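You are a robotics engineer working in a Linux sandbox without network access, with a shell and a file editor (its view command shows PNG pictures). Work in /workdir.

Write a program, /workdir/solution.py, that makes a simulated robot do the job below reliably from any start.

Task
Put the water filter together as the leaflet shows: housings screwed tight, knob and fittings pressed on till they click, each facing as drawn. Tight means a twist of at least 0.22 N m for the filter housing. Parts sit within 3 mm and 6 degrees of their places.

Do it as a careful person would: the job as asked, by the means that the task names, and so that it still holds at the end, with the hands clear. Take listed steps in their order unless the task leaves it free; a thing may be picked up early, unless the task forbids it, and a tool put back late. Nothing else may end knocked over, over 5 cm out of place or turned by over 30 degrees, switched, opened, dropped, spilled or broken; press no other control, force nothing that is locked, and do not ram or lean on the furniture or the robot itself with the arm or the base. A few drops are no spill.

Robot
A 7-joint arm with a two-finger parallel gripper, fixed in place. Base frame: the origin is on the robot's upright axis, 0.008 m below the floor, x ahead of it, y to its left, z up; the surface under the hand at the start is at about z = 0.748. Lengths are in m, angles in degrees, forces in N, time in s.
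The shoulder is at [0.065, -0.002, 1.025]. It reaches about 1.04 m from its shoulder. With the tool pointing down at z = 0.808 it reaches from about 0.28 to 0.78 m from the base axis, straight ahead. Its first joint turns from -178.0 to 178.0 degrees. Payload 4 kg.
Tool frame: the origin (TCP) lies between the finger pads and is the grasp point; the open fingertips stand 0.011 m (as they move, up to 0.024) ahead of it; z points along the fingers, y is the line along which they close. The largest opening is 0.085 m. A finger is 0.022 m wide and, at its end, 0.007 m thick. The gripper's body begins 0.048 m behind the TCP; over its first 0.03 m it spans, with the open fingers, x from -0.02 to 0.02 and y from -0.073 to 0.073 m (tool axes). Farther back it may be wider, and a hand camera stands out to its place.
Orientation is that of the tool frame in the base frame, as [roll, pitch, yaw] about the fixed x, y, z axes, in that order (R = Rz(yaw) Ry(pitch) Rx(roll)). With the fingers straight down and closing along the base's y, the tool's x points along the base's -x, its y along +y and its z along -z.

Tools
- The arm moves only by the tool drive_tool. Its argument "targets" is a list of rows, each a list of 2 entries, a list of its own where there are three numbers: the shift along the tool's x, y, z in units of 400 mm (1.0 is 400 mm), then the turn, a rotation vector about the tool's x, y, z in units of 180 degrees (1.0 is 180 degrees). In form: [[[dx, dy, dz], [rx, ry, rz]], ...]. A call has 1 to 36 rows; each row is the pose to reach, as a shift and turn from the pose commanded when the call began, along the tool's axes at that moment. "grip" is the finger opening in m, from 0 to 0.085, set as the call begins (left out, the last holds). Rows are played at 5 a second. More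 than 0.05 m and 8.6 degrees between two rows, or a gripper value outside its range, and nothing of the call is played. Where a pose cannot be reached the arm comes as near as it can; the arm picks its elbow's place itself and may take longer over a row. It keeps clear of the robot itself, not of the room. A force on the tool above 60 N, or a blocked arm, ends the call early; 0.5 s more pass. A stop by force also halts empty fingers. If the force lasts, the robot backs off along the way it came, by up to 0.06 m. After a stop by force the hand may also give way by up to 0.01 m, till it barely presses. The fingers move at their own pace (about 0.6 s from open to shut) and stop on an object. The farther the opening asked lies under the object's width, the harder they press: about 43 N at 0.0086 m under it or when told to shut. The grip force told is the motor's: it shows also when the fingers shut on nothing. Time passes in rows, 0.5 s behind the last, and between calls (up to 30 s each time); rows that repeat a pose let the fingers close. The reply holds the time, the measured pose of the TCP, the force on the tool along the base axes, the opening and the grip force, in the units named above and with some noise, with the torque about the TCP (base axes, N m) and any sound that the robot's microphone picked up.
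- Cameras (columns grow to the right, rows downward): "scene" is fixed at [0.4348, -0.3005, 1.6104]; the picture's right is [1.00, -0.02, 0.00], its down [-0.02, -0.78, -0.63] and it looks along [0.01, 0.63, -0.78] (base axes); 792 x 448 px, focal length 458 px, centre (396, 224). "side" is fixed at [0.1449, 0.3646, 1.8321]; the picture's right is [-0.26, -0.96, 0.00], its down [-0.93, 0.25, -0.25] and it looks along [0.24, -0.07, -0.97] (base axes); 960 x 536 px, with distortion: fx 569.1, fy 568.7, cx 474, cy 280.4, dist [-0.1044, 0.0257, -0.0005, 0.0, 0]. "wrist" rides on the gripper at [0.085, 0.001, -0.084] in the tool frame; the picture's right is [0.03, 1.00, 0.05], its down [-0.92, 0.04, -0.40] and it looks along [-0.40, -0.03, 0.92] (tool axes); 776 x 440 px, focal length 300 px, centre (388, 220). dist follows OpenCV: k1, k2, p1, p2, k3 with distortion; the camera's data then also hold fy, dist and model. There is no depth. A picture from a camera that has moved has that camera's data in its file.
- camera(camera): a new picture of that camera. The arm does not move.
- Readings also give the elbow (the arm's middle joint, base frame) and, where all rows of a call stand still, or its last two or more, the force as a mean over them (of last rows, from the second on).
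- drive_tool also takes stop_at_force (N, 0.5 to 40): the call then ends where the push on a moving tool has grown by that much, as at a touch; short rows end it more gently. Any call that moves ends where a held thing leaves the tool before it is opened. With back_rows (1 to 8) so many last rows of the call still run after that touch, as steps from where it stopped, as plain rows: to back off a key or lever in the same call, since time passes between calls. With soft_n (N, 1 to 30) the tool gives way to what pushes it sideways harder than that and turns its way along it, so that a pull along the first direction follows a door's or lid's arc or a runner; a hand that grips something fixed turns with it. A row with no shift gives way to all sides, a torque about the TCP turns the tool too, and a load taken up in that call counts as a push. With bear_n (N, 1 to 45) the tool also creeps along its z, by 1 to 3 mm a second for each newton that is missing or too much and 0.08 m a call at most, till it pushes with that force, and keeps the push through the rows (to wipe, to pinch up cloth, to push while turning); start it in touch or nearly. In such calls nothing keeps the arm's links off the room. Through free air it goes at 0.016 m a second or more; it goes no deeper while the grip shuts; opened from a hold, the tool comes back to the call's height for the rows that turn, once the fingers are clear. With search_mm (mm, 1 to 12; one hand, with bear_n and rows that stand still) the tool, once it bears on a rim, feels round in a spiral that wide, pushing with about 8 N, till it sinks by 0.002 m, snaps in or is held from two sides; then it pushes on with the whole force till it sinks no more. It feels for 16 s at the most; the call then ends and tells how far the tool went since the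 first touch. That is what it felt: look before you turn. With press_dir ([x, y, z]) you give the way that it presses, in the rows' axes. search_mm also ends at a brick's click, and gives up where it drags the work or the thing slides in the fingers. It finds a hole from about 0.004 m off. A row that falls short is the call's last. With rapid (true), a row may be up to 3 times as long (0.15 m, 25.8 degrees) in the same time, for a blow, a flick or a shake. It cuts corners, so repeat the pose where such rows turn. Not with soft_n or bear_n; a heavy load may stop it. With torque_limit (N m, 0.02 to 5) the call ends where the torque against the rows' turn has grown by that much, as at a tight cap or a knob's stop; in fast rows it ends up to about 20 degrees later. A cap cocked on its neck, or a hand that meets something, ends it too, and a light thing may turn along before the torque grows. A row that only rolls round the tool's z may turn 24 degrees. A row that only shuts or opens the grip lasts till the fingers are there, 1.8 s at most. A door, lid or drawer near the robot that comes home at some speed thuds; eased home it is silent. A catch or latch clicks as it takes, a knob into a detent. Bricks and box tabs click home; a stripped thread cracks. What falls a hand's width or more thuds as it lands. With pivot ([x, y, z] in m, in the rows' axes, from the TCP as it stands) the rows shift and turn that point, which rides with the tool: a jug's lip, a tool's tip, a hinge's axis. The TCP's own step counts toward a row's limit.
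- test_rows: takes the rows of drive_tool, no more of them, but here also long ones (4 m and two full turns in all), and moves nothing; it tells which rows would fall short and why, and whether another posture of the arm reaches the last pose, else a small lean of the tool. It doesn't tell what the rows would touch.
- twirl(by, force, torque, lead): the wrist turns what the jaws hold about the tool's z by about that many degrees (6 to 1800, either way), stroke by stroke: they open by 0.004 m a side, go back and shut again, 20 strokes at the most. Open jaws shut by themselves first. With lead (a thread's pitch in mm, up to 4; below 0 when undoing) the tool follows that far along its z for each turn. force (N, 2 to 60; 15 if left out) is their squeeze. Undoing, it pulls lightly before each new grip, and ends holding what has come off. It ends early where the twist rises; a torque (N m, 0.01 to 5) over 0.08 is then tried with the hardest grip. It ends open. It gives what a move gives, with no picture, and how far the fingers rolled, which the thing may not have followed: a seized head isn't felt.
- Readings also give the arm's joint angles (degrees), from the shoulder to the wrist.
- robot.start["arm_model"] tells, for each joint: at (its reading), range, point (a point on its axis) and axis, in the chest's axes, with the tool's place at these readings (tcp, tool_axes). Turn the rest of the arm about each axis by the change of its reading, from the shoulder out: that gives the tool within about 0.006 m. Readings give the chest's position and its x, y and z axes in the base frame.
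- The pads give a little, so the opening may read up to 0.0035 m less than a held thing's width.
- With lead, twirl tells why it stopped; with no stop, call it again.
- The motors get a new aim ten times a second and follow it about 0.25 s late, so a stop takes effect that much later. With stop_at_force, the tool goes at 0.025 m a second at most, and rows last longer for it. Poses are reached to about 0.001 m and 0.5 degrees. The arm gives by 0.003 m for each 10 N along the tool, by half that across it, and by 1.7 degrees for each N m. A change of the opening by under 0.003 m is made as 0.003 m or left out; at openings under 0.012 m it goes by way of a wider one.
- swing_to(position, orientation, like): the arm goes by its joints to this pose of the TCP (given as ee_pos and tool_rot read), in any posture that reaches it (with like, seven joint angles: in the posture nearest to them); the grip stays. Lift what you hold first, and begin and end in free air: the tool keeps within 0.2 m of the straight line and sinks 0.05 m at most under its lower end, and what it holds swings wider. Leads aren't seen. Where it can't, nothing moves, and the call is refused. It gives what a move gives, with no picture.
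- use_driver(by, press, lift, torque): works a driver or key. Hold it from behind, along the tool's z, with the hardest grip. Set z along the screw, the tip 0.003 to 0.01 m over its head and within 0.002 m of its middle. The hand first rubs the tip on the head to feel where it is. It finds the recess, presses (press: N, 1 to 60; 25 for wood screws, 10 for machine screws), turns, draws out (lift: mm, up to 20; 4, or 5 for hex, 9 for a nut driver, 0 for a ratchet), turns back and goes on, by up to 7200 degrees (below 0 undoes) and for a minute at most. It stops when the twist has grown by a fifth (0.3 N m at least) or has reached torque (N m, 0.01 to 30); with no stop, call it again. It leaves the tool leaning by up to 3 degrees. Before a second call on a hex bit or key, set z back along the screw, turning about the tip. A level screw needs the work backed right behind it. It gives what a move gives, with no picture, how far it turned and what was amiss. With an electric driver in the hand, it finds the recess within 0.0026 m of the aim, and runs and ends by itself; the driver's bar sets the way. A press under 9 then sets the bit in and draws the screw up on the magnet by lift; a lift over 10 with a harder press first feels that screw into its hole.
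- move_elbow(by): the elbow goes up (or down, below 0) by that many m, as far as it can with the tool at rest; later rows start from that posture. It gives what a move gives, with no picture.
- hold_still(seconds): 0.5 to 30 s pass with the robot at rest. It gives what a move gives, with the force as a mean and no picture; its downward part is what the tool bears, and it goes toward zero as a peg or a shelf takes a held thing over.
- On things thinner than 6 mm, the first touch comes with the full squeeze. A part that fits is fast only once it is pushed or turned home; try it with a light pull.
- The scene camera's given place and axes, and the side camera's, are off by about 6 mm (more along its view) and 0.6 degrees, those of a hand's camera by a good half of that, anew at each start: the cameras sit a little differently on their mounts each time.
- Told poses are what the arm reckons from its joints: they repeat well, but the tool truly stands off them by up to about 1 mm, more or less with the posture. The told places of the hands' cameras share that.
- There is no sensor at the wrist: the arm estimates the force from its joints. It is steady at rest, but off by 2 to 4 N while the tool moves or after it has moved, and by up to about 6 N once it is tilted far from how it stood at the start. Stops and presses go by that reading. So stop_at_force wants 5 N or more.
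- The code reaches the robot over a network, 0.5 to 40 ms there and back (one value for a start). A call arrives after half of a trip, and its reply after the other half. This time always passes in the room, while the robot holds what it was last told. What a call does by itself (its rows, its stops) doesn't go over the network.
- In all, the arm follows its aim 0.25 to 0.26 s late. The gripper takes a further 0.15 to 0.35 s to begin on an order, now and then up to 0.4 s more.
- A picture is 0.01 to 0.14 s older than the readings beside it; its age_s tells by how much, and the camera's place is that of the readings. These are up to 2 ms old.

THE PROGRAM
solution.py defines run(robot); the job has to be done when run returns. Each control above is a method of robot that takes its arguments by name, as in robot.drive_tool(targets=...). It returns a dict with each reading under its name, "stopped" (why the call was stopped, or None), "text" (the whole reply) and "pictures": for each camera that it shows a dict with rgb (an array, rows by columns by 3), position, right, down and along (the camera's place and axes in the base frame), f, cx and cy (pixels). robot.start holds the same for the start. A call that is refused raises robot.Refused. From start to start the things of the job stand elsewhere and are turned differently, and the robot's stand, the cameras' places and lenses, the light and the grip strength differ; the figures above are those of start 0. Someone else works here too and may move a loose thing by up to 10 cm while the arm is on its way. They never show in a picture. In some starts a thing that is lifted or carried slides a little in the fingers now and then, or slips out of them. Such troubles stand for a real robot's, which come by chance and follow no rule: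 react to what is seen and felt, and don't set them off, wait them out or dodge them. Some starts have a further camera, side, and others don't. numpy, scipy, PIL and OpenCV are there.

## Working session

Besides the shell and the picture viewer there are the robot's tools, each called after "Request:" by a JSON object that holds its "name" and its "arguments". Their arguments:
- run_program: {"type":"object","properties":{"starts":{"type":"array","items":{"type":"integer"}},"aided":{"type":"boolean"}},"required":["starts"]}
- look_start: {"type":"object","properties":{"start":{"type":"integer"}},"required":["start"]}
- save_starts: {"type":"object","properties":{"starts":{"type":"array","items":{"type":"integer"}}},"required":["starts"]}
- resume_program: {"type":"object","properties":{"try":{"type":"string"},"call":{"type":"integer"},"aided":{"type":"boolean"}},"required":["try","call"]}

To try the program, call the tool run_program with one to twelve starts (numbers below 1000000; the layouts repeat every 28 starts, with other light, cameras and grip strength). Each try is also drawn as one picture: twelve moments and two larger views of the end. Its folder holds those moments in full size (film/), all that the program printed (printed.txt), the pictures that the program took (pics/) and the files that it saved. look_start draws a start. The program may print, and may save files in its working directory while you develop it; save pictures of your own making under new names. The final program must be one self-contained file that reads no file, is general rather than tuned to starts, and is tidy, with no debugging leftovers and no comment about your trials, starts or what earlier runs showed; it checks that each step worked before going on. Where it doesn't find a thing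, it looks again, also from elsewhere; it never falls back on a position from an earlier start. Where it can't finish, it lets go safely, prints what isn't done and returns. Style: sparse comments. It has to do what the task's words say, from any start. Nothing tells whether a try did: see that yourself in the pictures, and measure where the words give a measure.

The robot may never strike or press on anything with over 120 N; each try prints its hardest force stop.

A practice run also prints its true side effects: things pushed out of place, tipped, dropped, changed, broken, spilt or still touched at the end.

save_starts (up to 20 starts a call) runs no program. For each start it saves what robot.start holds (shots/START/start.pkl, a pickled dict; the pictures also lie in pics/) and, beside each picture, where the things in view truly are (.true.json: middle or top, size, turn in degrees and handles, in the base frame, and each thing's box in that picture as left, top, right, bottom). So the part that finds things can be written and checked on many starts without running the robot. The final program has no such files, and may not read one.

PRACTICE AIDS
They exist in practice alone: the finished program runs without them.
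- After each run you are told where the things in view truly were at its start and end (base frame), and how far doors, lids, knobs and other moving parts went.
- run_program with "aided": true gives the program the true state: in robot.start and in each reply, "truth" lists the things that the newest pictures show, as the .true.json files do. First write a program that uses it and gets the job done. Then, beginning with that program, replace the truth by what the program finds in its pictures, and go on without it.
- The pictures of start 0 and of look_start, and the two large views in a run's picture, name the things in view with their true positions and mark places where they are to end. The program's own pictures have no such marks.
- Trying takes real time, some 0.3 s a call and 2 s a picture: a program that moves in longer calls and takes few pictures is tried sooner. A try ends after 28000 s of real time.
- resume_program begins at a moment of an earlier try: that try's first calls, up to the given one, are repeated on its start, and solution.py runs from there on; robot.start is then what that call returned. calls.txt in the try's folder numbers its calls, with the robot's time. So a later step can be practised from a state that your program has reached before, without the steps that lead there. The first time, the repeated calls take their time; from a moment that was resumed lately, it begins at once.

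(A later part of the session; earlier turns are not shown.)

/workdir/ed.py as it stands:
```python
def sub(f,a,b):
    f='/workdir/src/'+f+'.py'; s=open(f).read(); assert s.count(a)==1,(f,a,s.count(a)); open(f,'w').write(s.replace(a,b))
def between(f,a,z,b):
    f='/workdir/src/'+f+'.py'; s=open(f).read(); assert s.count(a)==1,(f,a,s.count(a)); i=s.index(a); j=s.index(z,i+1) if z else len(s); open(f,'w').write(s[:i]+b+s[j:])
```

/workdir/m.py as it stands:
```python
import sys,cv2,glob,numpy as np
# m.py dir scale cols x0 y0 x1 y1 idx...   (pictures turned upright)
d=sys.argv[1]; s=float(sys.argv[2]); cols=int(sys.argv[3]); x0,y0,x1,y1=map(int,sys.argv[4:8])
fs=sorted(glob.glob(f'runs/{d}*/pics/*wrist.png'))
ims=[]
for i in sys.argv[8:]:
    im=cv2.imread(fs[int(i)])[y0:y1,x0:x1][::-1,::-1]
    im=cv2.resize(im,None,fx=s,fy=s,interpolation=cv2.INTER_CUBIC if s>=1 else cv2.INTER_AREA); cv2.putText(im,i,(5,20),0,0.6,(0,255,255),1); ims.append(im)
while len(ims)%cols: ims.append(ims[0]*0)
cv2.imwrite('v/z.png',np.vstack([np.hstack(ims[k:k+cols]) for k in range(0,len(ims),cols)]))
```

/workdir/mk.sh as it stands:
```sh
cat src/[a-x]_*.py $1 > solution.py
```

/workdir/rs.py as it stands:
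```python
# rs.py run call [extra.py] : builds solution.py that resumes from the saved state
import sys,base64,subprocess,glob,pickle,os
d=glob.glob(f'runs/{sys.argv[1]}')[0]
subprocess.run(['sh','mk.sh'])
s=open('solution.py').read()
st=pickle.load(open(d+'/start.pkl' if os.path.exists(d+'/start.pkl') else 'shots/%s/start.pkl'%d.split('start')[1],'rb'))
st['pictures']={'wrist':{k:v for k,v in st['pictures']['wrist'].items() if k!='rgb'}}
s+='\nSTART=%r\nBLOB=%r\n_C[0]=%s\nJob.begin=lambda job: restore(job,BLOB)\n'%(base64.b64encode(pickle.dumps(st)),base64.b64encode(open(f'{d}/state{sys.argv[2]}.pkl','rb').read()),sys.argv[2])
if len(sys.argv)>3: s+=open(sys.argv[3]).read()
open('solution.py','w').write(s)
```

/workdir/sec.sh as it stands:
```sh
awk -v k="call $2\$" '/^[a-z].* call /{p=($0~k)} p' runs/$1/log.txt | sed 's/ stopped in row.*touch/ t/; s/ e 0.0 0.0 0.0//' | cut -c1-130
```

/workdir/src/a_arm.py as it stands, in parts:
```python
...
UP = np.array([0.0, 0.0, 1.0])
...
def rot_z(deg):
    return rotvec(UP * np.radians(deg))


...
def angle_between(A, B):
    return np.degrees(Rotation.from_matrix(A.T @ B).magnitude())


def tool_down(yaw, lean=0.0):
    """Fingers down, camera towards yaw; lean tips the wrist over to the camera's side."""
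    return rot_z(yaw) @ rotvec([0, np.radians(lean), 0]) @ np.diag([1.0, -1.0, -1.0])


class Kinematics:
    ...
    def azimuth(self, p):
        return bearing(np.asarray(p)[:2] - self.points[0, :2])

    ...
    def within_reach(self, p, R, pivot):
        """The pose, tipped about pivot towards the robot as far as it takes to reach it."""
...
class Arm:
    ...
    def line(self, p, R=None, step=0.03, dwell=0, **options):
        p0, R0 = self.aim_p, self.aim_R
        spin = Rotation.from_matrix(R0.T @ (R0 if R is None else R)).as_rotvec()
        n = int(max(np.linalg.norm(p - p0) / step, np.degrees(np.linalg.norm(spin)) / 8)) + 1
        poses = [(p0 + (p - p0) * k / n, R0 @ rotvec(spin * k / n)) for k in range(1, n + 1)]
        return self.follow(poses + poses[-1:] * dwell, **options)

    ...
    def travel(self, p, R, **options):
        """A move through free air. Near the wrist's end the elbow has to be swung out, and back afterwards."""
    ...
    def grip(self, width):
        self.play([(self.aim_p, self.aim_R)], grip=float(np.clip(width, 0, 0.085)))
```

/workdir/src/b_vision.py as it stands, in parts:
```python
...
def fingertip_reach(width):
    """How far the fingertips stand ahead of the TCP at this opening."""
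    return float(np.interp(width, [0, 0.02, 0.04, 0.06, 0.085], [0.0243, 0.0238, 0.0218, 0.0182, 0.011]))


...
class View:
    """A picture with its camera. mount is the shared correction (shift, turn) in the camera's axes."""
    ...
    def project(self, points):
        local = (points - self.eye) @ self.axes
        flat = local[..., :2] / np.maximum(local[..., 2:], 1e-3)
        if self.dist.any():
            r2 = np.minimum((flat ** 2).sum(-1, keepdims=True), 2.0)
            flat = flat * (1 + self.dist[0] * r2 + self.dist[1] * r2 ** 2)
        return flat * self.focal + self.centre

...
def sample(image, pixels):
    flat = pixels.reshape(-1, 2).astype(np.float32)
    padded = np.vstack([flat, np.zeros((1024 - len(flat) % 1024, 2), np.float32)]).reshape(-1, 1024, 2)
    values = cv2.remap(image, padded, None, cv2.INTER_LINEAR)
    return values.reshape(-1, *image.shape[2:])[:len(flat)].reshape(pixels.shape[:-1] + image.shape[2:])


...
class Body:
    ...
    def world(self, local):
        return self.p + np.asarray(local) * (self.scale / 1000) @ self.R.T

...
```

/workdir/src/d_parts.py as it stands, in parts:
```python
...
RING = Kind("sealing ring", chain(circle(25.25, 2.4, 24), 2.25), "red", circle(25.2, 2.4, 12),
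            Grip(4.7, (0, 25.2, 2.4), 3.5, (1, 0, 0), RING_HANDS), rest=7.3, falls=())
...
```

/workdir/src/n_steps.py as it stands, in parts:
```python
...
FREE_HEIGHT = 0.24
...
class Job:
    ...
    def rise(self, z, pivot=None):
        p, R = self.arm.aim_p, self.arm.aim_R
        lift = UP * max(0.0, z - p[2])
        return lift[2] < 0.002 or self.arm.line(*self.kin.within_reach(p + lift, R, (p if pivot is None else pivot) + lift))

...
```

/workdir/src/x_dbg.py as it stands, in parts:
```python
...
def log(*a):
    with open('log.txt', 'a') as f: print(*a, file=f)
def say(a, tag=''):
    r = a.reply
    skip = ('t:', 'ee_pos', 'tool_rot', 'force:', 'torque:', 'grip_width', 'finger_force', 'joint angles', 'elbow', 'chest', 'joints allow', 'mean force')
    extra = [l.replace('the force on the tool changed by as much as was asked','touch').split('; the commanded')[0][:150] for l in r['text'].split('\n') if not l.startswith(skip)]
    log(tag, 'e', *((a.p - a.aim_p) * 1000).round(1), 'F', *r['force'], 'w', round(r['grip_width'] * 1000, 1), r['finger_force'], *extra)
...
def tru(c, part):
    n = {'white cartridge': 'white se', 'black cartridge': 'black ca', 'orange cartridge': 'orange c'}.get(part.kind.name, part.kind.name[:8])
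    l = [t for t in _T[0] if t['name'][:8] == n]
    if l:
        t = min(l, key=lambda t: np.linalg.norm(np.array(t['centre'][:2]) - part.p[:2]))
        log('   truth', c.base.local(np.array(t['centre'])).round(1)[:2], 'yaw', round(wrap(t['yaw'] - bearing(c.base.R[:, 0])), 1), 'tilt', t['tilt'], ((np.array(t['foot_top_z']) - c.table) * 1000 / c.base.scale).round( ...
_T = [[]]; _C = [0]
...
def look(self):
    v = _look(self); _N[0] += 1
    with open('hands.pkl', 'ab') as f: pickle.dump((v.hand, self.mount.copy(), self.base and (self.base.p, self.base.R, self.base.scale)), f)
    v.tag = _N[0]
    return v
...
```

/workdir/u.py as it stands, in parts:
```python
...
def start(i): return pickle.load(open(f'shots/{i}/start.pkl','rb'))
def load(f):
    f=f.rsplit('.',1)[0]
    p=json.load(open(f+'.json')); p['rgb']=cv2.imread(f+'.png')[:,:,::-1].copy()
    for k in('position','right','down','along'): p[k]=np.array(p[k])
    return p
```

View /workdir/v/z.png

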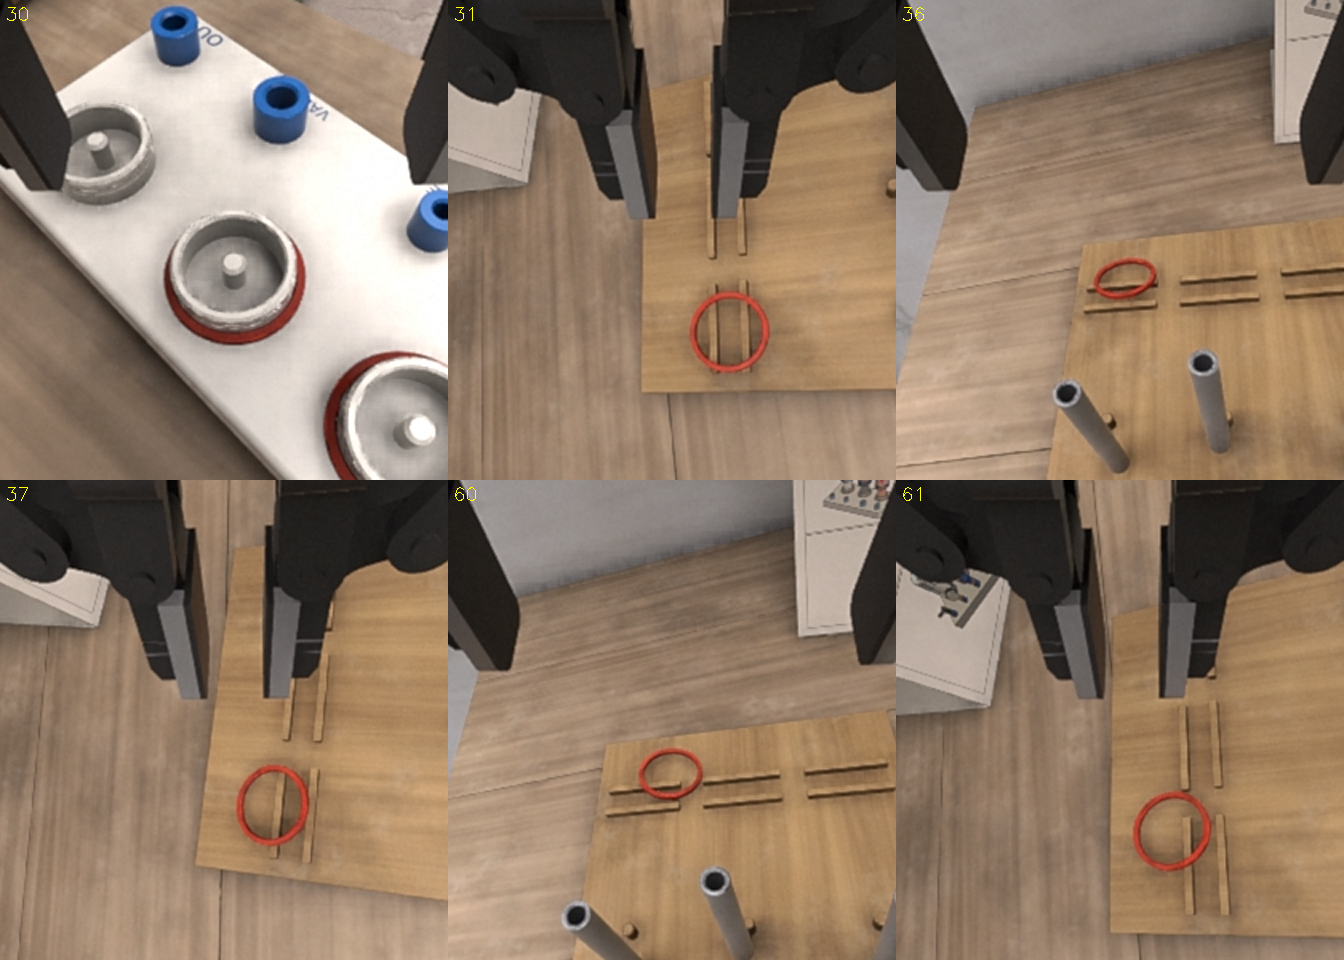

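```bash
cd /workdir && python m.py 019_start93 0.85 2 0 0 776 440 47 48 49 50 8 12; for s in 88 90 91 93 102 106; do grep -A4 "^sealing" runs/019_start$s/log.txt | grep -E "plan|grip" | cut -c1-70 | paste - - ; done; sh sec.sh 019_start102 390 | head -16; sh sec.sh 019_start102 478 | head -16
```

```text
   plan 0.66 (350, 0, 0, -10) (370,656,771.1 y125 t0.6)	   grip e -0.0 -0.1 -0.2 F 0.2 1.1 -1.5 w 6.4 42.8
   plan 2.95 (0, 0, -8, -10) (259,798,771.5 y125 t1.3)	   grip e 1.4 -0.1 0.8 F 2.0 -0.5 0.1 w 6.4 42.5
   plan 6.26 (20, 0, -16, -10) (318,732,771.6 y126 t1.2)	   grip e -0.3 0.4 2.8 F -1.9 -0.4 3.0 w 3.8 39.3
   plan 0.3 (0, 0, 0, -10) (194,725,756.7 y144 t0.2)	   grip e -0.1 -0.3 0.4 F 1.1 0.2 1.2 w 6.3 38.2
   plan 2.72 (340, 0, 0, -10) (120,770,757.0 y143 t0.3)	   grip e 0.3 0.3 -0.2 F 1.8 -0.7 1.4 w 6.3 38.1
   plan 5.86 (10, 0, -8, -10) (50,823,757.5 y143 t0.8)	   grip e -0.0 -0.4 0.2 F 0.4 -2.9 2.5 w 6.3 37.5
   plan 0.26 (0, 0, 0, -10) (389,700,761.5 y143 t0.5)	   grip e 0.3 0.5 1.1 F -0.1 -1.2 2.4 w 6.4 43.1
   plan 1.18 (0, 0, 0, -10) (325,741,761.9 y143 t0.6)	   grip e 0.5 0.5 0.9 F -0.5 -0.4 2.7 w 6.4 43.1
   plan 6.23 (330, 0, 0, -22) (250,784,762.5 y149 t0.7)	   grip e -0.1 -0.3 -0.7 F -1.2 -0.6 0.6 w 7.1 42.9
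   plan 0.26 (0, 0, 0, -10) (272,739,763.5 y132 t1.0)	   grip e 0.6 0.3 0.2 F -1.3 1.3 1.3 w 6.4 48.6
   plan 0.87 (0, 0, 0, 0) (335,676,763.3 y131 t1.2)	   grip e -0.9 0.3 0.8 F 0.2 2.1 2.5 w 6.4 48.4
   plan 3.12 (10, 0, -8, -10) (221,800,763.8 y131 t0.8)	   grip e 0.3 -0.1 0.3 F -1.0 0.1 0.1 w 6.4 49.1
   plan 0.9 (0, 0, 0, 0) (283,691,764.4 y131 t0.8)	   grip e -0.0 -0.1 0.1 F 1.1 -1.1 2.0 w 6.5 44.8
   plan 7.16 (160, 0, 16, 0) (227,749,765.2 y132 t1.0)	   grip e -0.8 -0.2 2.0 F 0.2 0.7 1.1 w 3.4 41.0
   plan 7.46 (350, 0, -24, 0) (167,821,765.4 y132 t0.6)	   grip e 1.0 0.3 2.3 F 1.8 0.5 4.3 w 3.4 41.0
   plan 0.25 (0, 0, 0, -10) (225,717,753.5 y138 t0.2)	   grip e -0.3 -0.0 -0.2 F 0.2 0.9 -0.1 w 6.5 40.6
   plan 2.4 (0, 0, 0, -10) (167,771,753.6 y132 t0.2)	   grip e -0.5 -0.8 -1.5 F 1.0 -0.7 0.7 w 6.5 41.2
   plan 4.88 (0, 0, -8, -16) (106,832,753.7 y137 t0.3)	   grip e -1.5 0.5 1.6 F -0.9 1.8 3.1 w 3.0 36.8
filter housing 712.5 call 390
   plan 0.32 (0, 0, 0, 0) (606,124,757.6 y0 t0.1)
   look 74 -0.4,-0.1,-0.3/0.0,-0.0,0.0 0.86
   look 75 -0.1,-0.0,-0.1/0.0,-0.0,0.0 0.87
   grip e 0.3 -0.1 0.1 F 0.6 -1.3 -0.4 w 55.9 45.6
it was held back F 0.8 -1.7 1.1 w 0.0 30.6 stopped in row 2: the held thing left the tool
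lost F 0.8 -1.7 1.1 w 0.0 30.6 stopped in row 2: the held thing left the tool
  MISHAP it slipped from the fingers 403
  filter housing [0.35, 0.04, 0.03, 0.04]
     (605,123,757.4 y0 t0.1)
   plan 0.32 (0, 0, 0, 0) (605,123,757.4 y0 t0.1)
   look 80 0.0,0.6,-0.1/0.0,0.0,-0.0 0.87
   look 81 0.0,-0.2,-0.0/0.0,-0.0,0.0 0.9
   grip e 0.1 0.1 0.2 F 0.4 -0.2 0.4 w 55.9 45.9
     held 0.4,1.2,-0.3/-0.5,0.2,0.0 0.83 0.4,1.2,-0.3/-0.5,0.3,0.0 0.83
   base 82 [ 0.4 -0.6] -0.4 0.96 [  6.6 -81.5]
valve core 885.6 call 478
   plan 0.87 (90, 0, 8, 0) (636,266,759.0 y0 t0.2)
   look 85 0.1,0.0,0.1/0.0,0.1,0.0 0.86
   look 86 -0.3,1.2,0.9/-0.0,0.4,0.0 0.81
   grip e -0.1 -0.1 -0.0 F 0.0 -0.6 1.7 w 20.5 46.0
it was held back F 1.3 -0.8 1.0 w 0.0 36.8 stopped in row 1: the held thing left the tool
lost F 1.3 -0.8 1.0 w 0.0 36.8 stopped in row 1: the held thing left the tool
  MISHAP it slipped from the fingers 491
  valve core [0.44, 0.12, 0.1, 0.09]
     (636,266,758.2 y0 t0.5)
   plan 0.87 (90, 0, 8, 0) (636,266,758.2 y0 t0.5)
   look 91 -0.2,-0.4,0.1/0.2,-0.5,-0.0 0.81
   look 92 0.6,0.8,0.8/0.0,0.2,0.0 0.73
   grip e -0.4 0.2 -0.3 F 0.5 -1.3 2.7 w 20.5 45.5
     held -0.1,0.2,0.3/0.1,-0.4,-0.0 0.82 -1.3,0.1,2.1/0.2,-0.1,-0.0 0.81
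   base 93 [ 0.3 -0.3] 0.1 0.99 [  12.6 -158.7]
```

View /workdir/v/z.png

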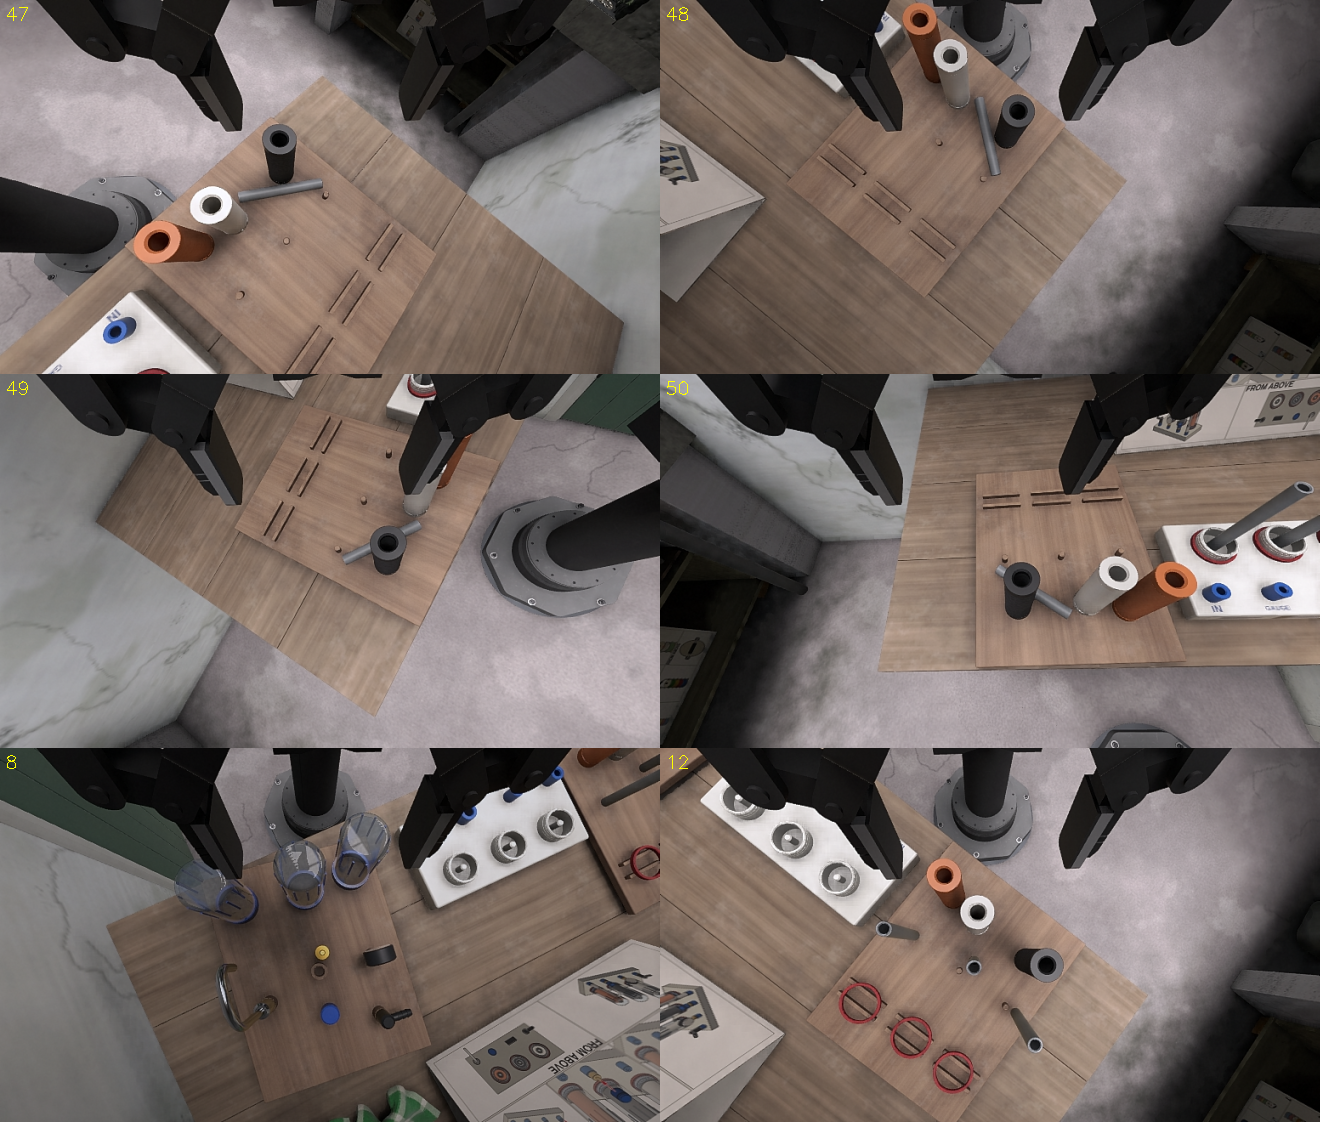

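```bash
cd /workdir && sed -n 110,123p runs/019_start106/calls.txt | cut -c1-260; for s in 88 90 91 93 102 106; do grep "^   grip e" runs/019_start$s/log.txt | awk '{printf "%s ", $5}'; echo; done
```

```text
110 176.9 s drive_tool
111 185.9 s swing_to
112 189.3 s drive_tool
113 189.3 s camera
114 191.1 s drive_tool
115 191.1 s camera
116 191.9 s drive_tool
117 193.4 s drive_tool
118 194.7 s drive_tool
119 196.0 s drive_tool
120 197.3 s drive_tool
121 198.4 s drive_tool
122 199.3 s drive_tool
123 200.4 s drive_tool
-0.2 0.8 2.8 0.5 0.6 0.1 -0.3 -0.5 -1.3 -0.1 -0.1 -0.9 -0.1 -0.2 -0.1 0.1 -0.3 
0.4 -0.2 0.2 0.3 0.5 -0.0 0.1 -0.2 -0.0 0.2 0.2 0.6 -0.1 -0.4 0.1 -0.3 -0.0 
1.1 0.9 -0.7 -0.0 1.3 -0.5 0.3 0.6 0.4 -0.3 0.4 -1.1 -0.3 0.0 0.6 -0.2 0.2 
0.2 0.8 0.3 0.3 -0.6 -0.4 
0.1 2.0 2.3 0.2 -0.1 -0.2 0.9 -0.4 -0.3 0.0 -0.3 0.1 0.2 -0.0 -0.3 1.0 0.6 0.1 0.4 
-0.2 -1.5 1.6 -0.1 0.8 -0.3 
```

```bash
cd /workdir && cat > vb.py <<'E'
_play = Arm.play
def play(self, poses, **o):
    r = _play(self, poses, **o)
    say(self, '      [%d] n%d z%.1f a%.2f %s' % (_C[0], len(poses), self.p[2]*1000, angle_between(self.R, self.aim_R), ''.join('%s=%.3g ' % (k[:4], v) for k, v in o.items())))
    return r
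Arm.play = play
E
cat vb.py > e1.py; cat >> e1.py <<'E'
def carry(self, step):
    log(self.arm.q, self.arm.reply['text']); raise SystemExit
Job.carry = carry
E
python rs.py 019_start106 109 e1.py
```

```text
(no output)
```

Request:
{"name": "resume_program", "arguments": {"try": "019_start106", "call": 109}}

```text
start 106: the program ran to its end; ended at 197 s after 11 calls; force stops 0; side effects: wf seal0 is still touched; picture: runs/020_start106/film.png
truly, at the start (base frame, m): filter base middle [0.323, 0.484, 0.753], turned -45.0 degrees; sealing ring middle [0.104, 0.833, 0.755], turned -126.0 degrees; core tube middle [0.017, 0.727, 0.802], turned 166.0 degrees; white sediment cartridge middle [0.109, 0.575, 0.796], turned 113.0 degrees; sealing ring middle [0.166, 0.772, 0.755], turned -132.0 degrees; core tube middle [0.075, 0.689, 0.802], turned 136.0 degrees; black carbon cartridge middle [0.025, 0.627, 0.796], turned 103.0 degrees; sealing ring middle [0.225, 0.719, 0.755], turned 23.0 degrees; core tube middle [0.125, 0.621, 0.802], turned 49.0 degrees; orange ceramic cartridge middle [-0.057, 0.689, 0.796], turned -162.0 degrees; valve core middle [0.626, 0.305, 0.767], turned 58.0 degrees; filter housing middle [0.51, 0.261, 0.803], turned -155.0 degrees; filter housing middle [0.579, 0.211, 0.803], turned 1.0 degrees; filter housing middle [0.647, 0.159, 0.803], turned 155.0 degrees; hose elbow middle [0.604, 0.417, 0.769], turned -32.0 degrees; pressure gauge middle [0.546, 0.327, 0.778], turned 106.0 degrees
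truly, at the end (base frame, m): filter base middle [0.323, 0.484, 0.753], turned -45.0 degrees; sealing ring middle [0.11, 0.828, 0.777], turned -145.0 degrees; core tube middle [0.017, 0.727, 0.802], turned 166.0 degrees; white sediment cartridge middle [0.109, 0.575, 0.796], turned 113.0 degrees; sealing ring middle [0.342, 0.503, 0.761], turned -79.0 degrees; core tube middle [0.075, 0.689, 0.802], turned 136.0 degrees; black carbon cartridge middle [0.025, 0.627, 0.796], turned 103.0 degrees; sealing ring middle [0.285, 0.56, 0.761], turned 69.0 degrees; core tube middle [0.125, 0.621, 0.802], turned 49.0 degrees; orange ceramic cartridge middle [-0.057, 0.689, 0.796], turned -162.0 degrees; valve core middle [0.626, 0.305, 0.767], turned 58.0 degrees; filter housing middle [0.51, 0.261, 0.803], turned -155.0 degrees; filter housing middle [0.579, 0.211, 0.803], turned 1.0 degrees; filter housing middle [0.647, 0.159, 0.803], turned 155.0 degrees; hose elbow middle [0.604, 0.417, 0.769], turned -32.0 degrees; pressure gauge middle [0.546, 0.327, 0.778], turned 106.0 degrees
```

```bash
cd /workdir && cut -c1-200 runs/020_start106/log.txt
```

```text
sealing ring 176.2 call 110
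      [111] n5 z972.0 a0.00  e -0.1 -0.2 0.4 F 1.0 0.5 -1.8 w 85.1 0.0
   plan 4.88 (0, 0, -8, -16) (106,832,753.7 y137 t0.3)
      [113] n14 z971.4 a0.12 grip=0.0146  e -0.4 -0.1 -0.2 F 1.3 1.1 0.9 w 14.8 0.0
   look 1 -0.3,1.1,0.0/-0.2,0.0,0.0 0.98
      [115] n6 z798.0 a0.13 grip=0.0146  e -0.6 -0.3 -0.4 F 1.5 1.1 0.1 w 14.8 0.1
   look 2 -0.8,0.3,-0.7/-0.4,-0.2,0.0 0.88
      [117] n1 z800.8 a0.28 stop=10  e -0.4 -0.4 -0.3 F 0.1 2.6 -0.1 w 14.8 0.0
      [118] n1 z775.8 a0.20 stop=8  e 0.5 -0.3 -0.3 F 0.7 1.8 2.0 w 14.8 0.1
      [119] n1 z777.8 a0.26 grip=0  e -0.4 0.2 1.7 F -1.1 0.4 3.0 w 3.4 37.2
   grip e -0.4 0.2 1.7 F -1.1 0.4 3.0 w 3.4 37.2
      [120] n4 z797.5 a0.25  e 0.1 0.2 -0.6 F 0.7 1.3 0.7 w 3.4 37.6
[88.9 76.  -7.1 20.5 12.8 67.2 43.9] t: 196.6
ee_pos: [0.0862, 0.8088, 0.7975]
tool_rot: [164.3, -7.6, 137.8]
force: [0.7, 1.3, 0.7]
torque: [-0.25, -0.15, -0.01]
grip_width: 0.0034
finger_force: 37.6
joint angles: [88.9, 76.0, -7.1, 20.5, 12.8, 67.2, 43.9]
elbow: [0.073, 0.408, 1.127]
joints allow a turn about the tool's z of: [220.0, -130.0]
chest position: [-0.0001, -0.0, 1.0248]
chest axes: [[1.0, 0.0, 0.0], [0.0, 1.0, 0.0], [0.0, 0.0, 1.0]]
```

```bash
cd /workdir && cat vb.py > e1.py; cat >> e1.py <<'E'
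def fetch(self, step):
    cell, arm = self.cell, self.arm
    part = [p for p in cell.loose if p.kind is RING][0]
    self.rise(cell.table + FREE_HEIGHT)
    R = tool_down(self.kin.azimuth(part.p), -18)
    c = part.world(UP*2.4)
    p = c - R[:,2]*(fingertip_reach(0.055)-0.005)
    arm.travel(*self.kin.within_reach(p+UP*0.2-R[:,2]*[1,1,0]*0.1, R, p+UP*0.2), grip=0.066)
    arm.line(p+UP*0.03,R); cell.look()
    arm.line(p,R,stop_at_force=8)
    for w in (0.056,0.053,0.050,0.046,0.04):
        arm.grip(w); cell.look()
    arm.grip(0.052)
    arm.line(p+UP*0.04,R); cell.look()
    raise SystemExit
Job.fetch = fetch
E
python rs.py 019_start106 109 e1.py
```

```text
(no output)
```

Request:
{"name": "resume_program", "arguments": {"try": "019_start106", "call": 109}}

```text
start 106: the program ran to its end; ended at 198 s after 20 calls; force stops 0; side effects: none; picture: runs/021_start106/film.png
truly, at the start (base frame, m): filter base middle [0.323, 0.484, 0.753], turned -45.0 degrees; sealing ring middle [0.104, 0.833, 0.755], turned -126.0 degrees; core tube middle [0.017, 0.727, 0.802], turned 166.0 degrees; white sediment cartridge middle [0.109, 0.575, 0.796], turned 113.0 degrees; sealing ring middle [0.166, 0.772, 0.755], turned -132.0 degrees; core tube middle [0.075, 0.689, 0.802], turned 136.0 degrees; black carbon cartridge middle [0.025, 0.627, 0.796], turned 103.0 degrees; sealing ring middle [0.225, 0.719, 0.755], turned 23.0 degrees; core tube middle [0.125, 0.621, 0.802], turned 49.0 degrees; orange ceramic cartridge middle [-0.057, 0.689, 0.796], turned -162.0 degrees; valve core middle [0.626, 0.305, 0.767], turned 58.0 degrees; filter housing middle [0.51, 0.261, 0.803], turned -155.0 degrees; filter housing middle [0.579, 0.211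, 0.803], turned 1.0 degrees; filter housing middle [0.647, 0.159, 0.803], turned 155.0 degrees; hose elbow middle [0.604, 0.417, 0.769], turned -32.0 degrees; pressure gauge middle [0.546, 0.327, 0.778], turned 106.0 degrees
truly, at the end (base frame, m): filter base middle [0.323, 0.484, 0.753], turned -45.0 degrees; sealing ring middle [0.106, 0.832, 0.755], turned -127.0 degrees; core tube middle [0.014, 0.725, 0.802], turned 167.0 degrees; white sediment cartridge middle [0.108, 0.573, 0.796], turned 114.0 degrees; core tube middle [0.072, 0.687, 0.802], turned 136.0 degrees; black carbon cartridge middle [0.023, 0.624, 0.796], turned 103.0 degrees; sealing ring middle [0.285, 0.56, 0.761], turned 69.0 degrees; core tube middle [0.123, 0.619, 0.802], turned 50.0 degrees; orange ceramic cartridge middle [-0.06, 0.686, 0.796], turned -161.0 degrees; valve core middle [0.626, 0.305, 0.767], turned 58.0 degrees; filter housing middle [0.51, 0.261, 0.803], turned -155.0 degrees; filter housing middle [0.579, 0.211, 0.803], turned 1.0 degrees; filter housing middle [0.647, 0.159, 0.803], turned 155.0 degrees; hose elbow middle [0.604, 0.417, 0.769], turned -32.0 degrees; pressure gauge middle [0.546, 0.327, 0.778], turned 106.0 degrees; swan-neck spout middle [0.689, 0.258, 0.819], turned -32.0 degrees
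```

```bash
cd /workdir && cut -c1-200 runs/021_start106/log.txt; python m.py 021 1.5 4 270 130 510 330 -7 -6 -5 -4 -3 -2 -1
```

```text
sealing ring 176.2 call 110
      [111] n5 z972.2 a0.00  e -0.3 -0.2 0.6 F 1.4 0.3 -1.5 w 85.1 0.0
      [113] n14 z966.7 a0.22 grip=0.066  e -0.2 0.4 -0.6 F 1.6 1.0 0.7 w 66.5 0.1
      [114] n6 z799.8 a0.11  e 0.1 -0.9 0.3 F 2.3 2.0 -0.7 w 66.5 0.1
      [116] n2 z770.6 a0.25 stop=8  e 0.5 -0.1 1.1 F 1.7 2.6 1.9 w 66.5 0.5
      [117] n1 z771.0 a0.42 grip=0.056  e 3.7 1.1 1.5 F 4.9 4.1 1.4 w 56.6 1.9
      [119] n1 z771.1 a0.52 grip=0.053  e 4.3 1.3 1.6 F 5.3 3.9 0.6 w 53.2 2.4
      [121] n1 z769.2 a0.00 grip=0.05  e 0.0 0.0 0.0 F 3.3 2.3 2.6 w 58.1 2.1 stopped in row 1: the held thing left the tool
      [123] n1 z773.3 a0.00 grip=0.046  e 0.0 0.0 0.0 F 1.8 2.4 0.6 w 47.9 0.5 stopped in row 1: the held thing left the tool
      [125] n1 z776.2 a0.22 grip=0.04  e 0.8 0.4 2.9 F 2.2 0.1 3.6 w 39.9 7.5
      [127] n1 z774.1 a0.22 grip=0.052  e -0.2 0.8 0.8 F 0.9 1.8 0.5 w 52.4 0.2
      [128] n2 z811.1 a0.33  e 0.4 -0.5 1.6 F 0.9 1.8 1.1 w 52.4 0.1
```

View /workdir/v/z.png

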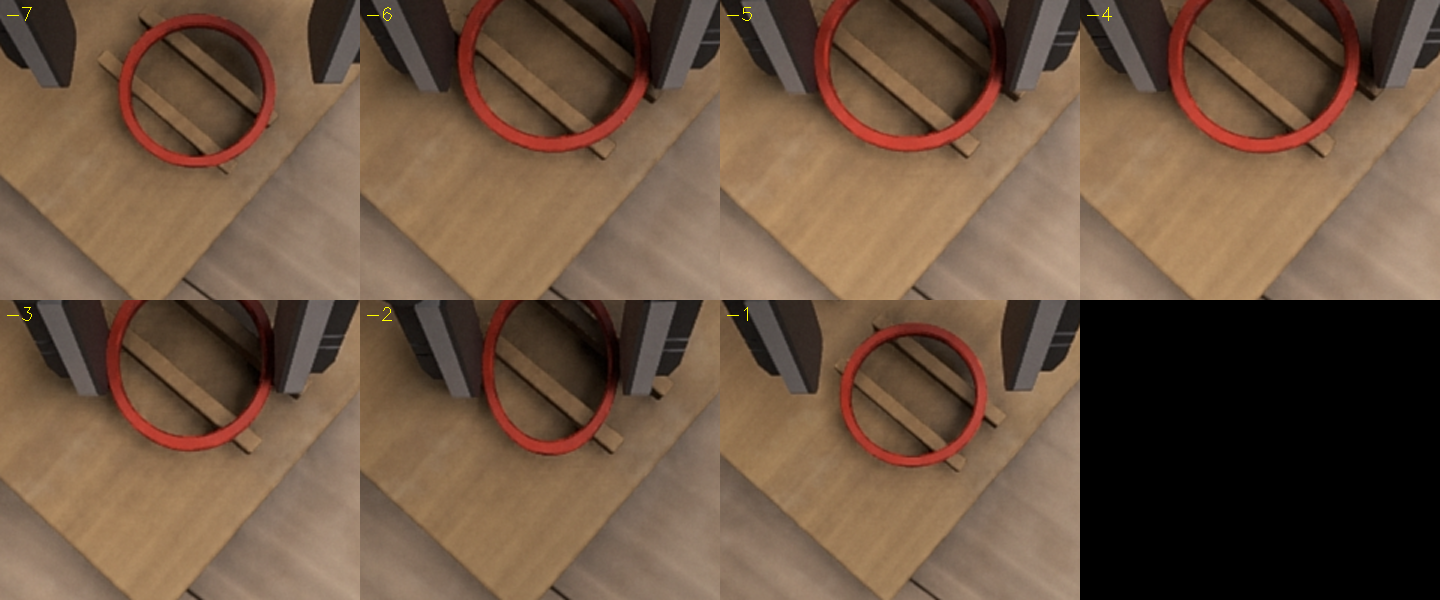

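```bash
cd /workdir && cat u.py; cat > t24.py <<'E'
from dev import *
import collections
rows=collections.defaultdict(list)
for s in range(28):
    T={}
    for f in glob.glob(f'shots/{s}/pics/*.true.json'):
        j=json.load(open(f)); j=j if isinstance(j,list) else j.get('things',j)
        for t in j: T[(t['name'],tuple(t['centre']))]=t
    T=list(T.values()); b=[t for t in T if t['name']=='filter base'][0]
    R=rot_z(b['yaw']); c=np.array(b['centre'])
    for t in T:
        if t['name'][:6] in ('filter','sealin','core t','white ','black ','orange','valve ','hose e','pressu','swan-n'): continue
        rows[t['name']].append((s,*(((np.array(t['centre'])-c)@R)[:2]*1000).astype(int).tolist(),(np.array(t['size'])*1000).astype(int).tolist()))
for k,v in rows.items(): print(k,v[:4],len(v))
E
python t24.py | cut -c1-220 | head -50
```

```text
import numpy as np, cv2, pickle, json, glob
def ray(p,u,v):
    x=(u-p['cx'])/p['f']; y=(v-p['cy'])/p.get('fy',p['f'])
    if 'dist' in p:
        K=np.eye(3); x,y=cv2.undistortPoints(np.array([[[x,y]]],float),K,np.array(p['dist'],float))[0,0]
    d=np.array(p['along'])+x*np.array(p['right'])+y*np.array(p['down'])
    return np.array(p['position'],float),d/np.linalg.norm(d)
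def tri(rays):
    A=np.zeros((3,3));b=np.zeros(3)
    for o,d in rays:
        M=np.eye(3)-np.outer(d,d);A+=M;b+=M@o
    return np.linalg.solve(A,b)
def start(i): return pickle.load(open(f'shots/{i}/start.pkl','rb'))
def load(f):
    f=f.rsplit('.',1)[0]
    p=json.load(open(f+'.json')); p['rgb']=cv2.imread(f+'.png')[:,:,::-1].copy()
    for k in('position','right','down','along'): p[k]=np.array(p[k])
    return p
```

```bash
cd /workdir && cat > t24.py <<'E'
from dev import *
ims=[]
for s in range(28):
    T=[]
    for f in glob.glob(f'shots/{s}/pics/*.true.json'):
        j=json.load(open(f)); T+=j if isinstance(j,list) else j.get('things',j)
    b=[t for t in T if t['name']=='filter base'][0]
    R=rot_z(b['yaw']); c=np.array(b['centre']); c[2]=b['foot_top_z'][0]
    P=u.start(s)['pictures']; v=View(P['side'] if 'side' in P else P['scene'])
    X,Y=np.meshgrid(np.arange(-560,560,4),np.arange(460,-180,-4))
    pts=c+np.dstack([X,Y,0*X])/1000@R.T
    im=sample(v.rgb,v.project(pts))[:,:,::-1].astype(np.uint8).copy()
    cv2.putText(im,'%d %d,%d'%(s,*((-c@R)[:2]*100)),(3,12),0,0.4,(0,255,255),1); ims.append(im)
ims+=[ims[0]*0]*2
cv2.imwrite('v/z.png',np.vstack([np.hstack(ims[k:k+5]) for k in range(0,30,5)]))
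E
python t24.py
```

```text
(no output)
```

View /workdir/v/z.png

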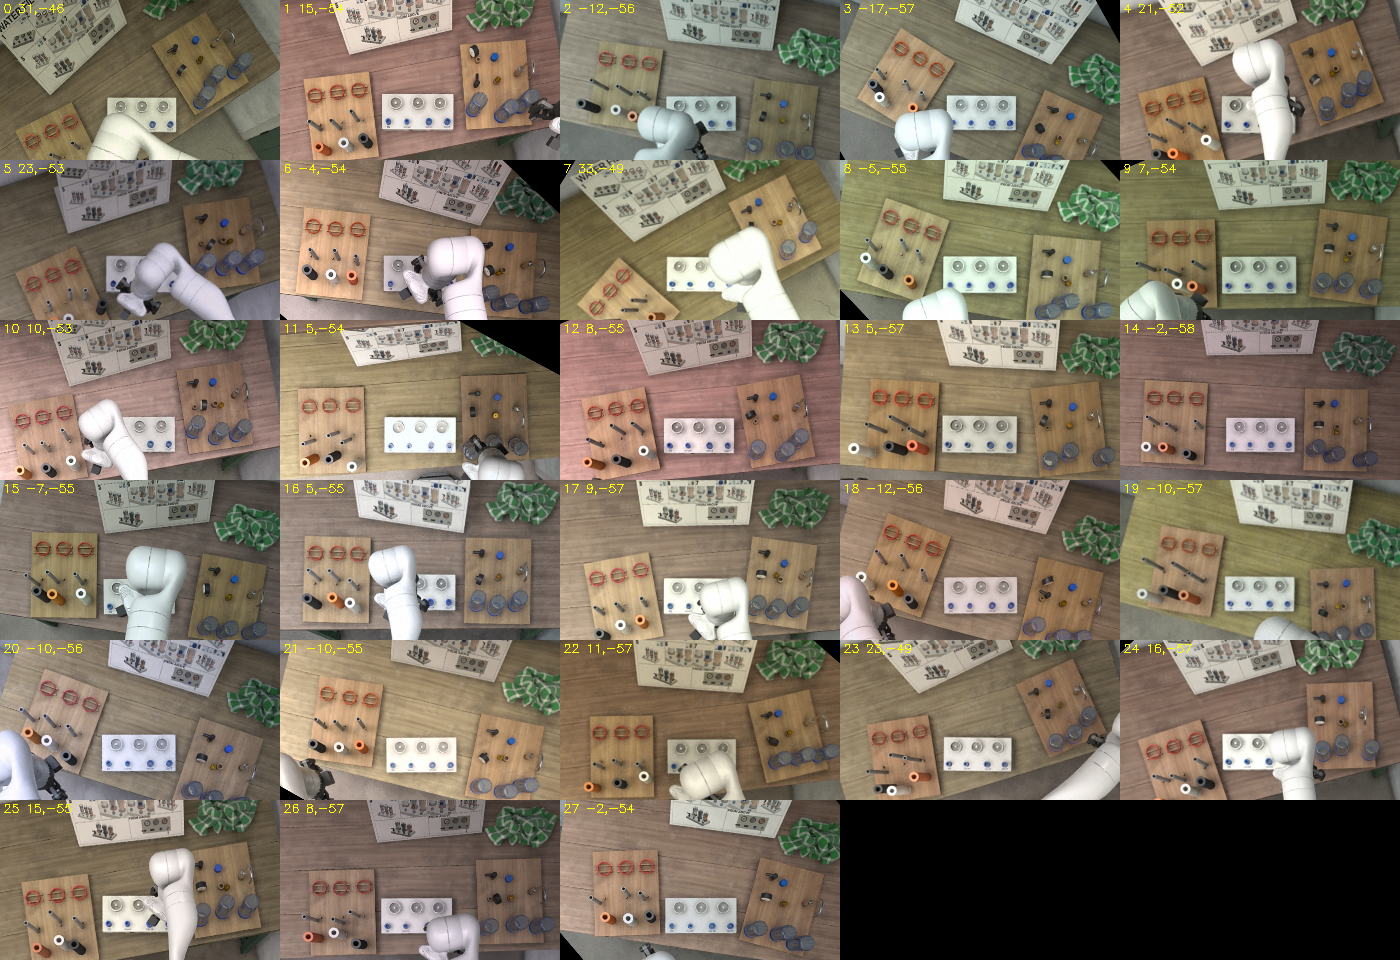

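```bash
cd /workdir && sed -n 151,253p src/b_vision.py
```

```text
    def outline(self, view, others=(), spacing=2.5):
        """The edge points (local mm) that this view sees, with their tangents."""
        eye = self.local(view.eye)
        points, tangents = [], []
        for a, b, ra, rb, bore, edges in self.shape:
            axis = unit(b - a)
            across = (eye - a) - axis * ((eye - a) @ axis)
            u = unit(across + 1e-9)
            v = np.cross(axis, u)
            step = spacing * np.linalg.norm(eye - (a + b) / 2) / view.focal[0]
            for key, centre, radius in (("a", a, ra), ("b", b, rb), ("h", b, bore)):
                if key in edges:
                    angle = np.linspace(0, 2 * np.pi, max(8, int(2 * np.pi * radius / step)), endpoint=False)[:, None]
                    points.append(centre + radius * (np.cos(angle) * u + np.sin(angle) * v))
                    tangents.append(np.cos(angle) * v - np.sin(angle) * u)
            length = np.linalg.norm(b - a)
            cos = (ra + (rb - ra) * ((eye - a) @ axis) / length) / (np.linalg.norm(across) + 1e-9)
            if "s" in edges and abs(cos) < 0.95:
                count = max(1, round(length * np.linalg.norm(across) / np.linalg.norm(eye - (a + b) / 2) / step))
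                t = (np.arange(count)[:, None] + 0.5) / count
                for side in (1, -1) if ra else (1,):
                    normal = cos * u + side * np.sqrt(1 - cos ** 2) * v
                    line = b - a + (rb - ra) * normal
                    points.append(a + ra * normal + t * line)
                    tangents.append(np.tile(unit(line), (count, 1)))
        points, tangents = np.vstack(points), np.vstack(tangents)
        world = self.world(points)
        towards = unit(view.eye - world)[:, None]
        seen = ~self.contains(world[:, None] + towards * np.geomspace(5e-4, 0.12, 24)[:, None], -0.03).any(1)
        for other in others:
            steps = np.arange(0.003, np.linalg.norm(view.eye - self.p), 0.005)[:, None]
            seen &= ~other.contains(world[:, None] + towards * steps, 0.7).any(1)
        return points[seen], tangents[seen]


def surface_points(body):
    points = []
    for a, b, ra, _, _, _ in body.shape:
        u = unit(np.cross(b - a, [0.31, 0.53, 0.79]))
        v = np.cross(unit(b - a), u)
        angle = np.linspace(0, 2 * np.pi, max(4, int(ra)), endpoint=False)[:, None]
        for centre in np.linspace(a, b, 2 + int(np.linalg.norm(b - a) / 12)):
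            points.append(centre + ra * (np.cos(angle) * u + np.sin(angle) * v))
    return body.world(np.vstack(points))


def project_edges(view, body, points, tangents):
    pixels = view.project(body.world(points))
    along = unit(view.project(body.world(points + 0.1 * tangents)) - pixels + 1e-12)
    return pixels, along[:, ::-1] * [1, -1]


def match_edges(view, body, reach, others=()):
    """Pairs outline points with the nearest strong edge: points, edge pixels, normals, weights."""
    points, tangents = body.outline(view, others)
    pixels, normals = project_edges(view, body, points, tangents)
    keep = sample(view.clear, pixels) > 0.99
    points, pixels, normals = points[keep], pixels[keep], normals[keep]
    offsets = np.arange(-reach - 1.5, reach + 1.51, 0.5)
    line = pixels[:, None] + offsets[:, None] * normals[:, None]
    along = (normals[:, ::-1] * [1, -1])[:, None]
    profile = sum(sample(view.tint if body.by_tint else view.light, line + k * along) for k in (-1, 0, 1)) / 3
    gain = 50 if body.by_tint else 9 / (profile.mean((1, 2))[:, None] + 0.02) ** 0.7
    slope = gain * np.linalg.norm(profile[:, 2:] - profile[:, :-2], axis=-1)
    left, mid, right = slope[:, :-2], slope[:, 1:-1], slope[:, 2:]
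    offsets = offsets[2:-2]
    merit = np.sqrt(mid) * ((mid >= left) & (mid >= right)) * np.exp(-0.5 * (offsets / reach) ** 2)
    pick = np.arange(len(points)), merit.argmax(1)
    bend = np.minimum(left[pick] - 2 * mid[pick] + right[pick], -1e-6)
    shift = offsets[pick[1]] + np.clip(0.25 * (left[pick] - right[pick]) / bend, -0.5, 0.5)
    weights = np.clip((mid[pick] - 0.4) / 1.6, 0, 1) * (merit[pick] > 0)
    return points, pixels + shift[:, None] * normals, normals, weights


def edge_errors(view, body, match):
    points, pixels, normals, _ = match
    return ((view.project(body.world(points)) - pixels) * normals).sum(1)


def fit_edges(build, spread, views, reaches=(5, 3, 1.5), others=(), emphasis=None):
    """Finds the x for which build(x), a body or one for each view, lies on the pictures' edges.

    Gives that and the share of its outline that has an edge under it."""
    spread = np.asarray(spread, float)
    x = np.zeros(len(spread))

    def bodies(y):
        built = build(y * spread)
        return built if isinstance(built, list) else [built] * len(views)

    def errors(y):
        return np.concatenate([edge_errors(*each) for each in zip(views, bodies(y), matches)])

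    def residuals(y):
        error = errors(y) / (0.25 * reach)
        return np.r_[np.sign(error) * np.sqrt(np.log1p(error ** 2)) * weights * 0.6, y]

    for reach in reaches:
        matches = [match_edges(view, body, reach, others) for view, body in zip(views, bodies(x))]
        weights = np.concatenate([m[3] * k for m, k in zip(matches, emphasis or [1] * len(views))])
        x = least_squares(residuals, x, method="lm", xtol=1e-5, ftol=1e-5, max_nfev=25 * (len(x) + 1)).x
    hits = (np.abs(errors(x)) < 0.8) & (weights > 0.2)
    return build(x * spread), (hits.mean() if len(hits) > 15 else 0.0)
```

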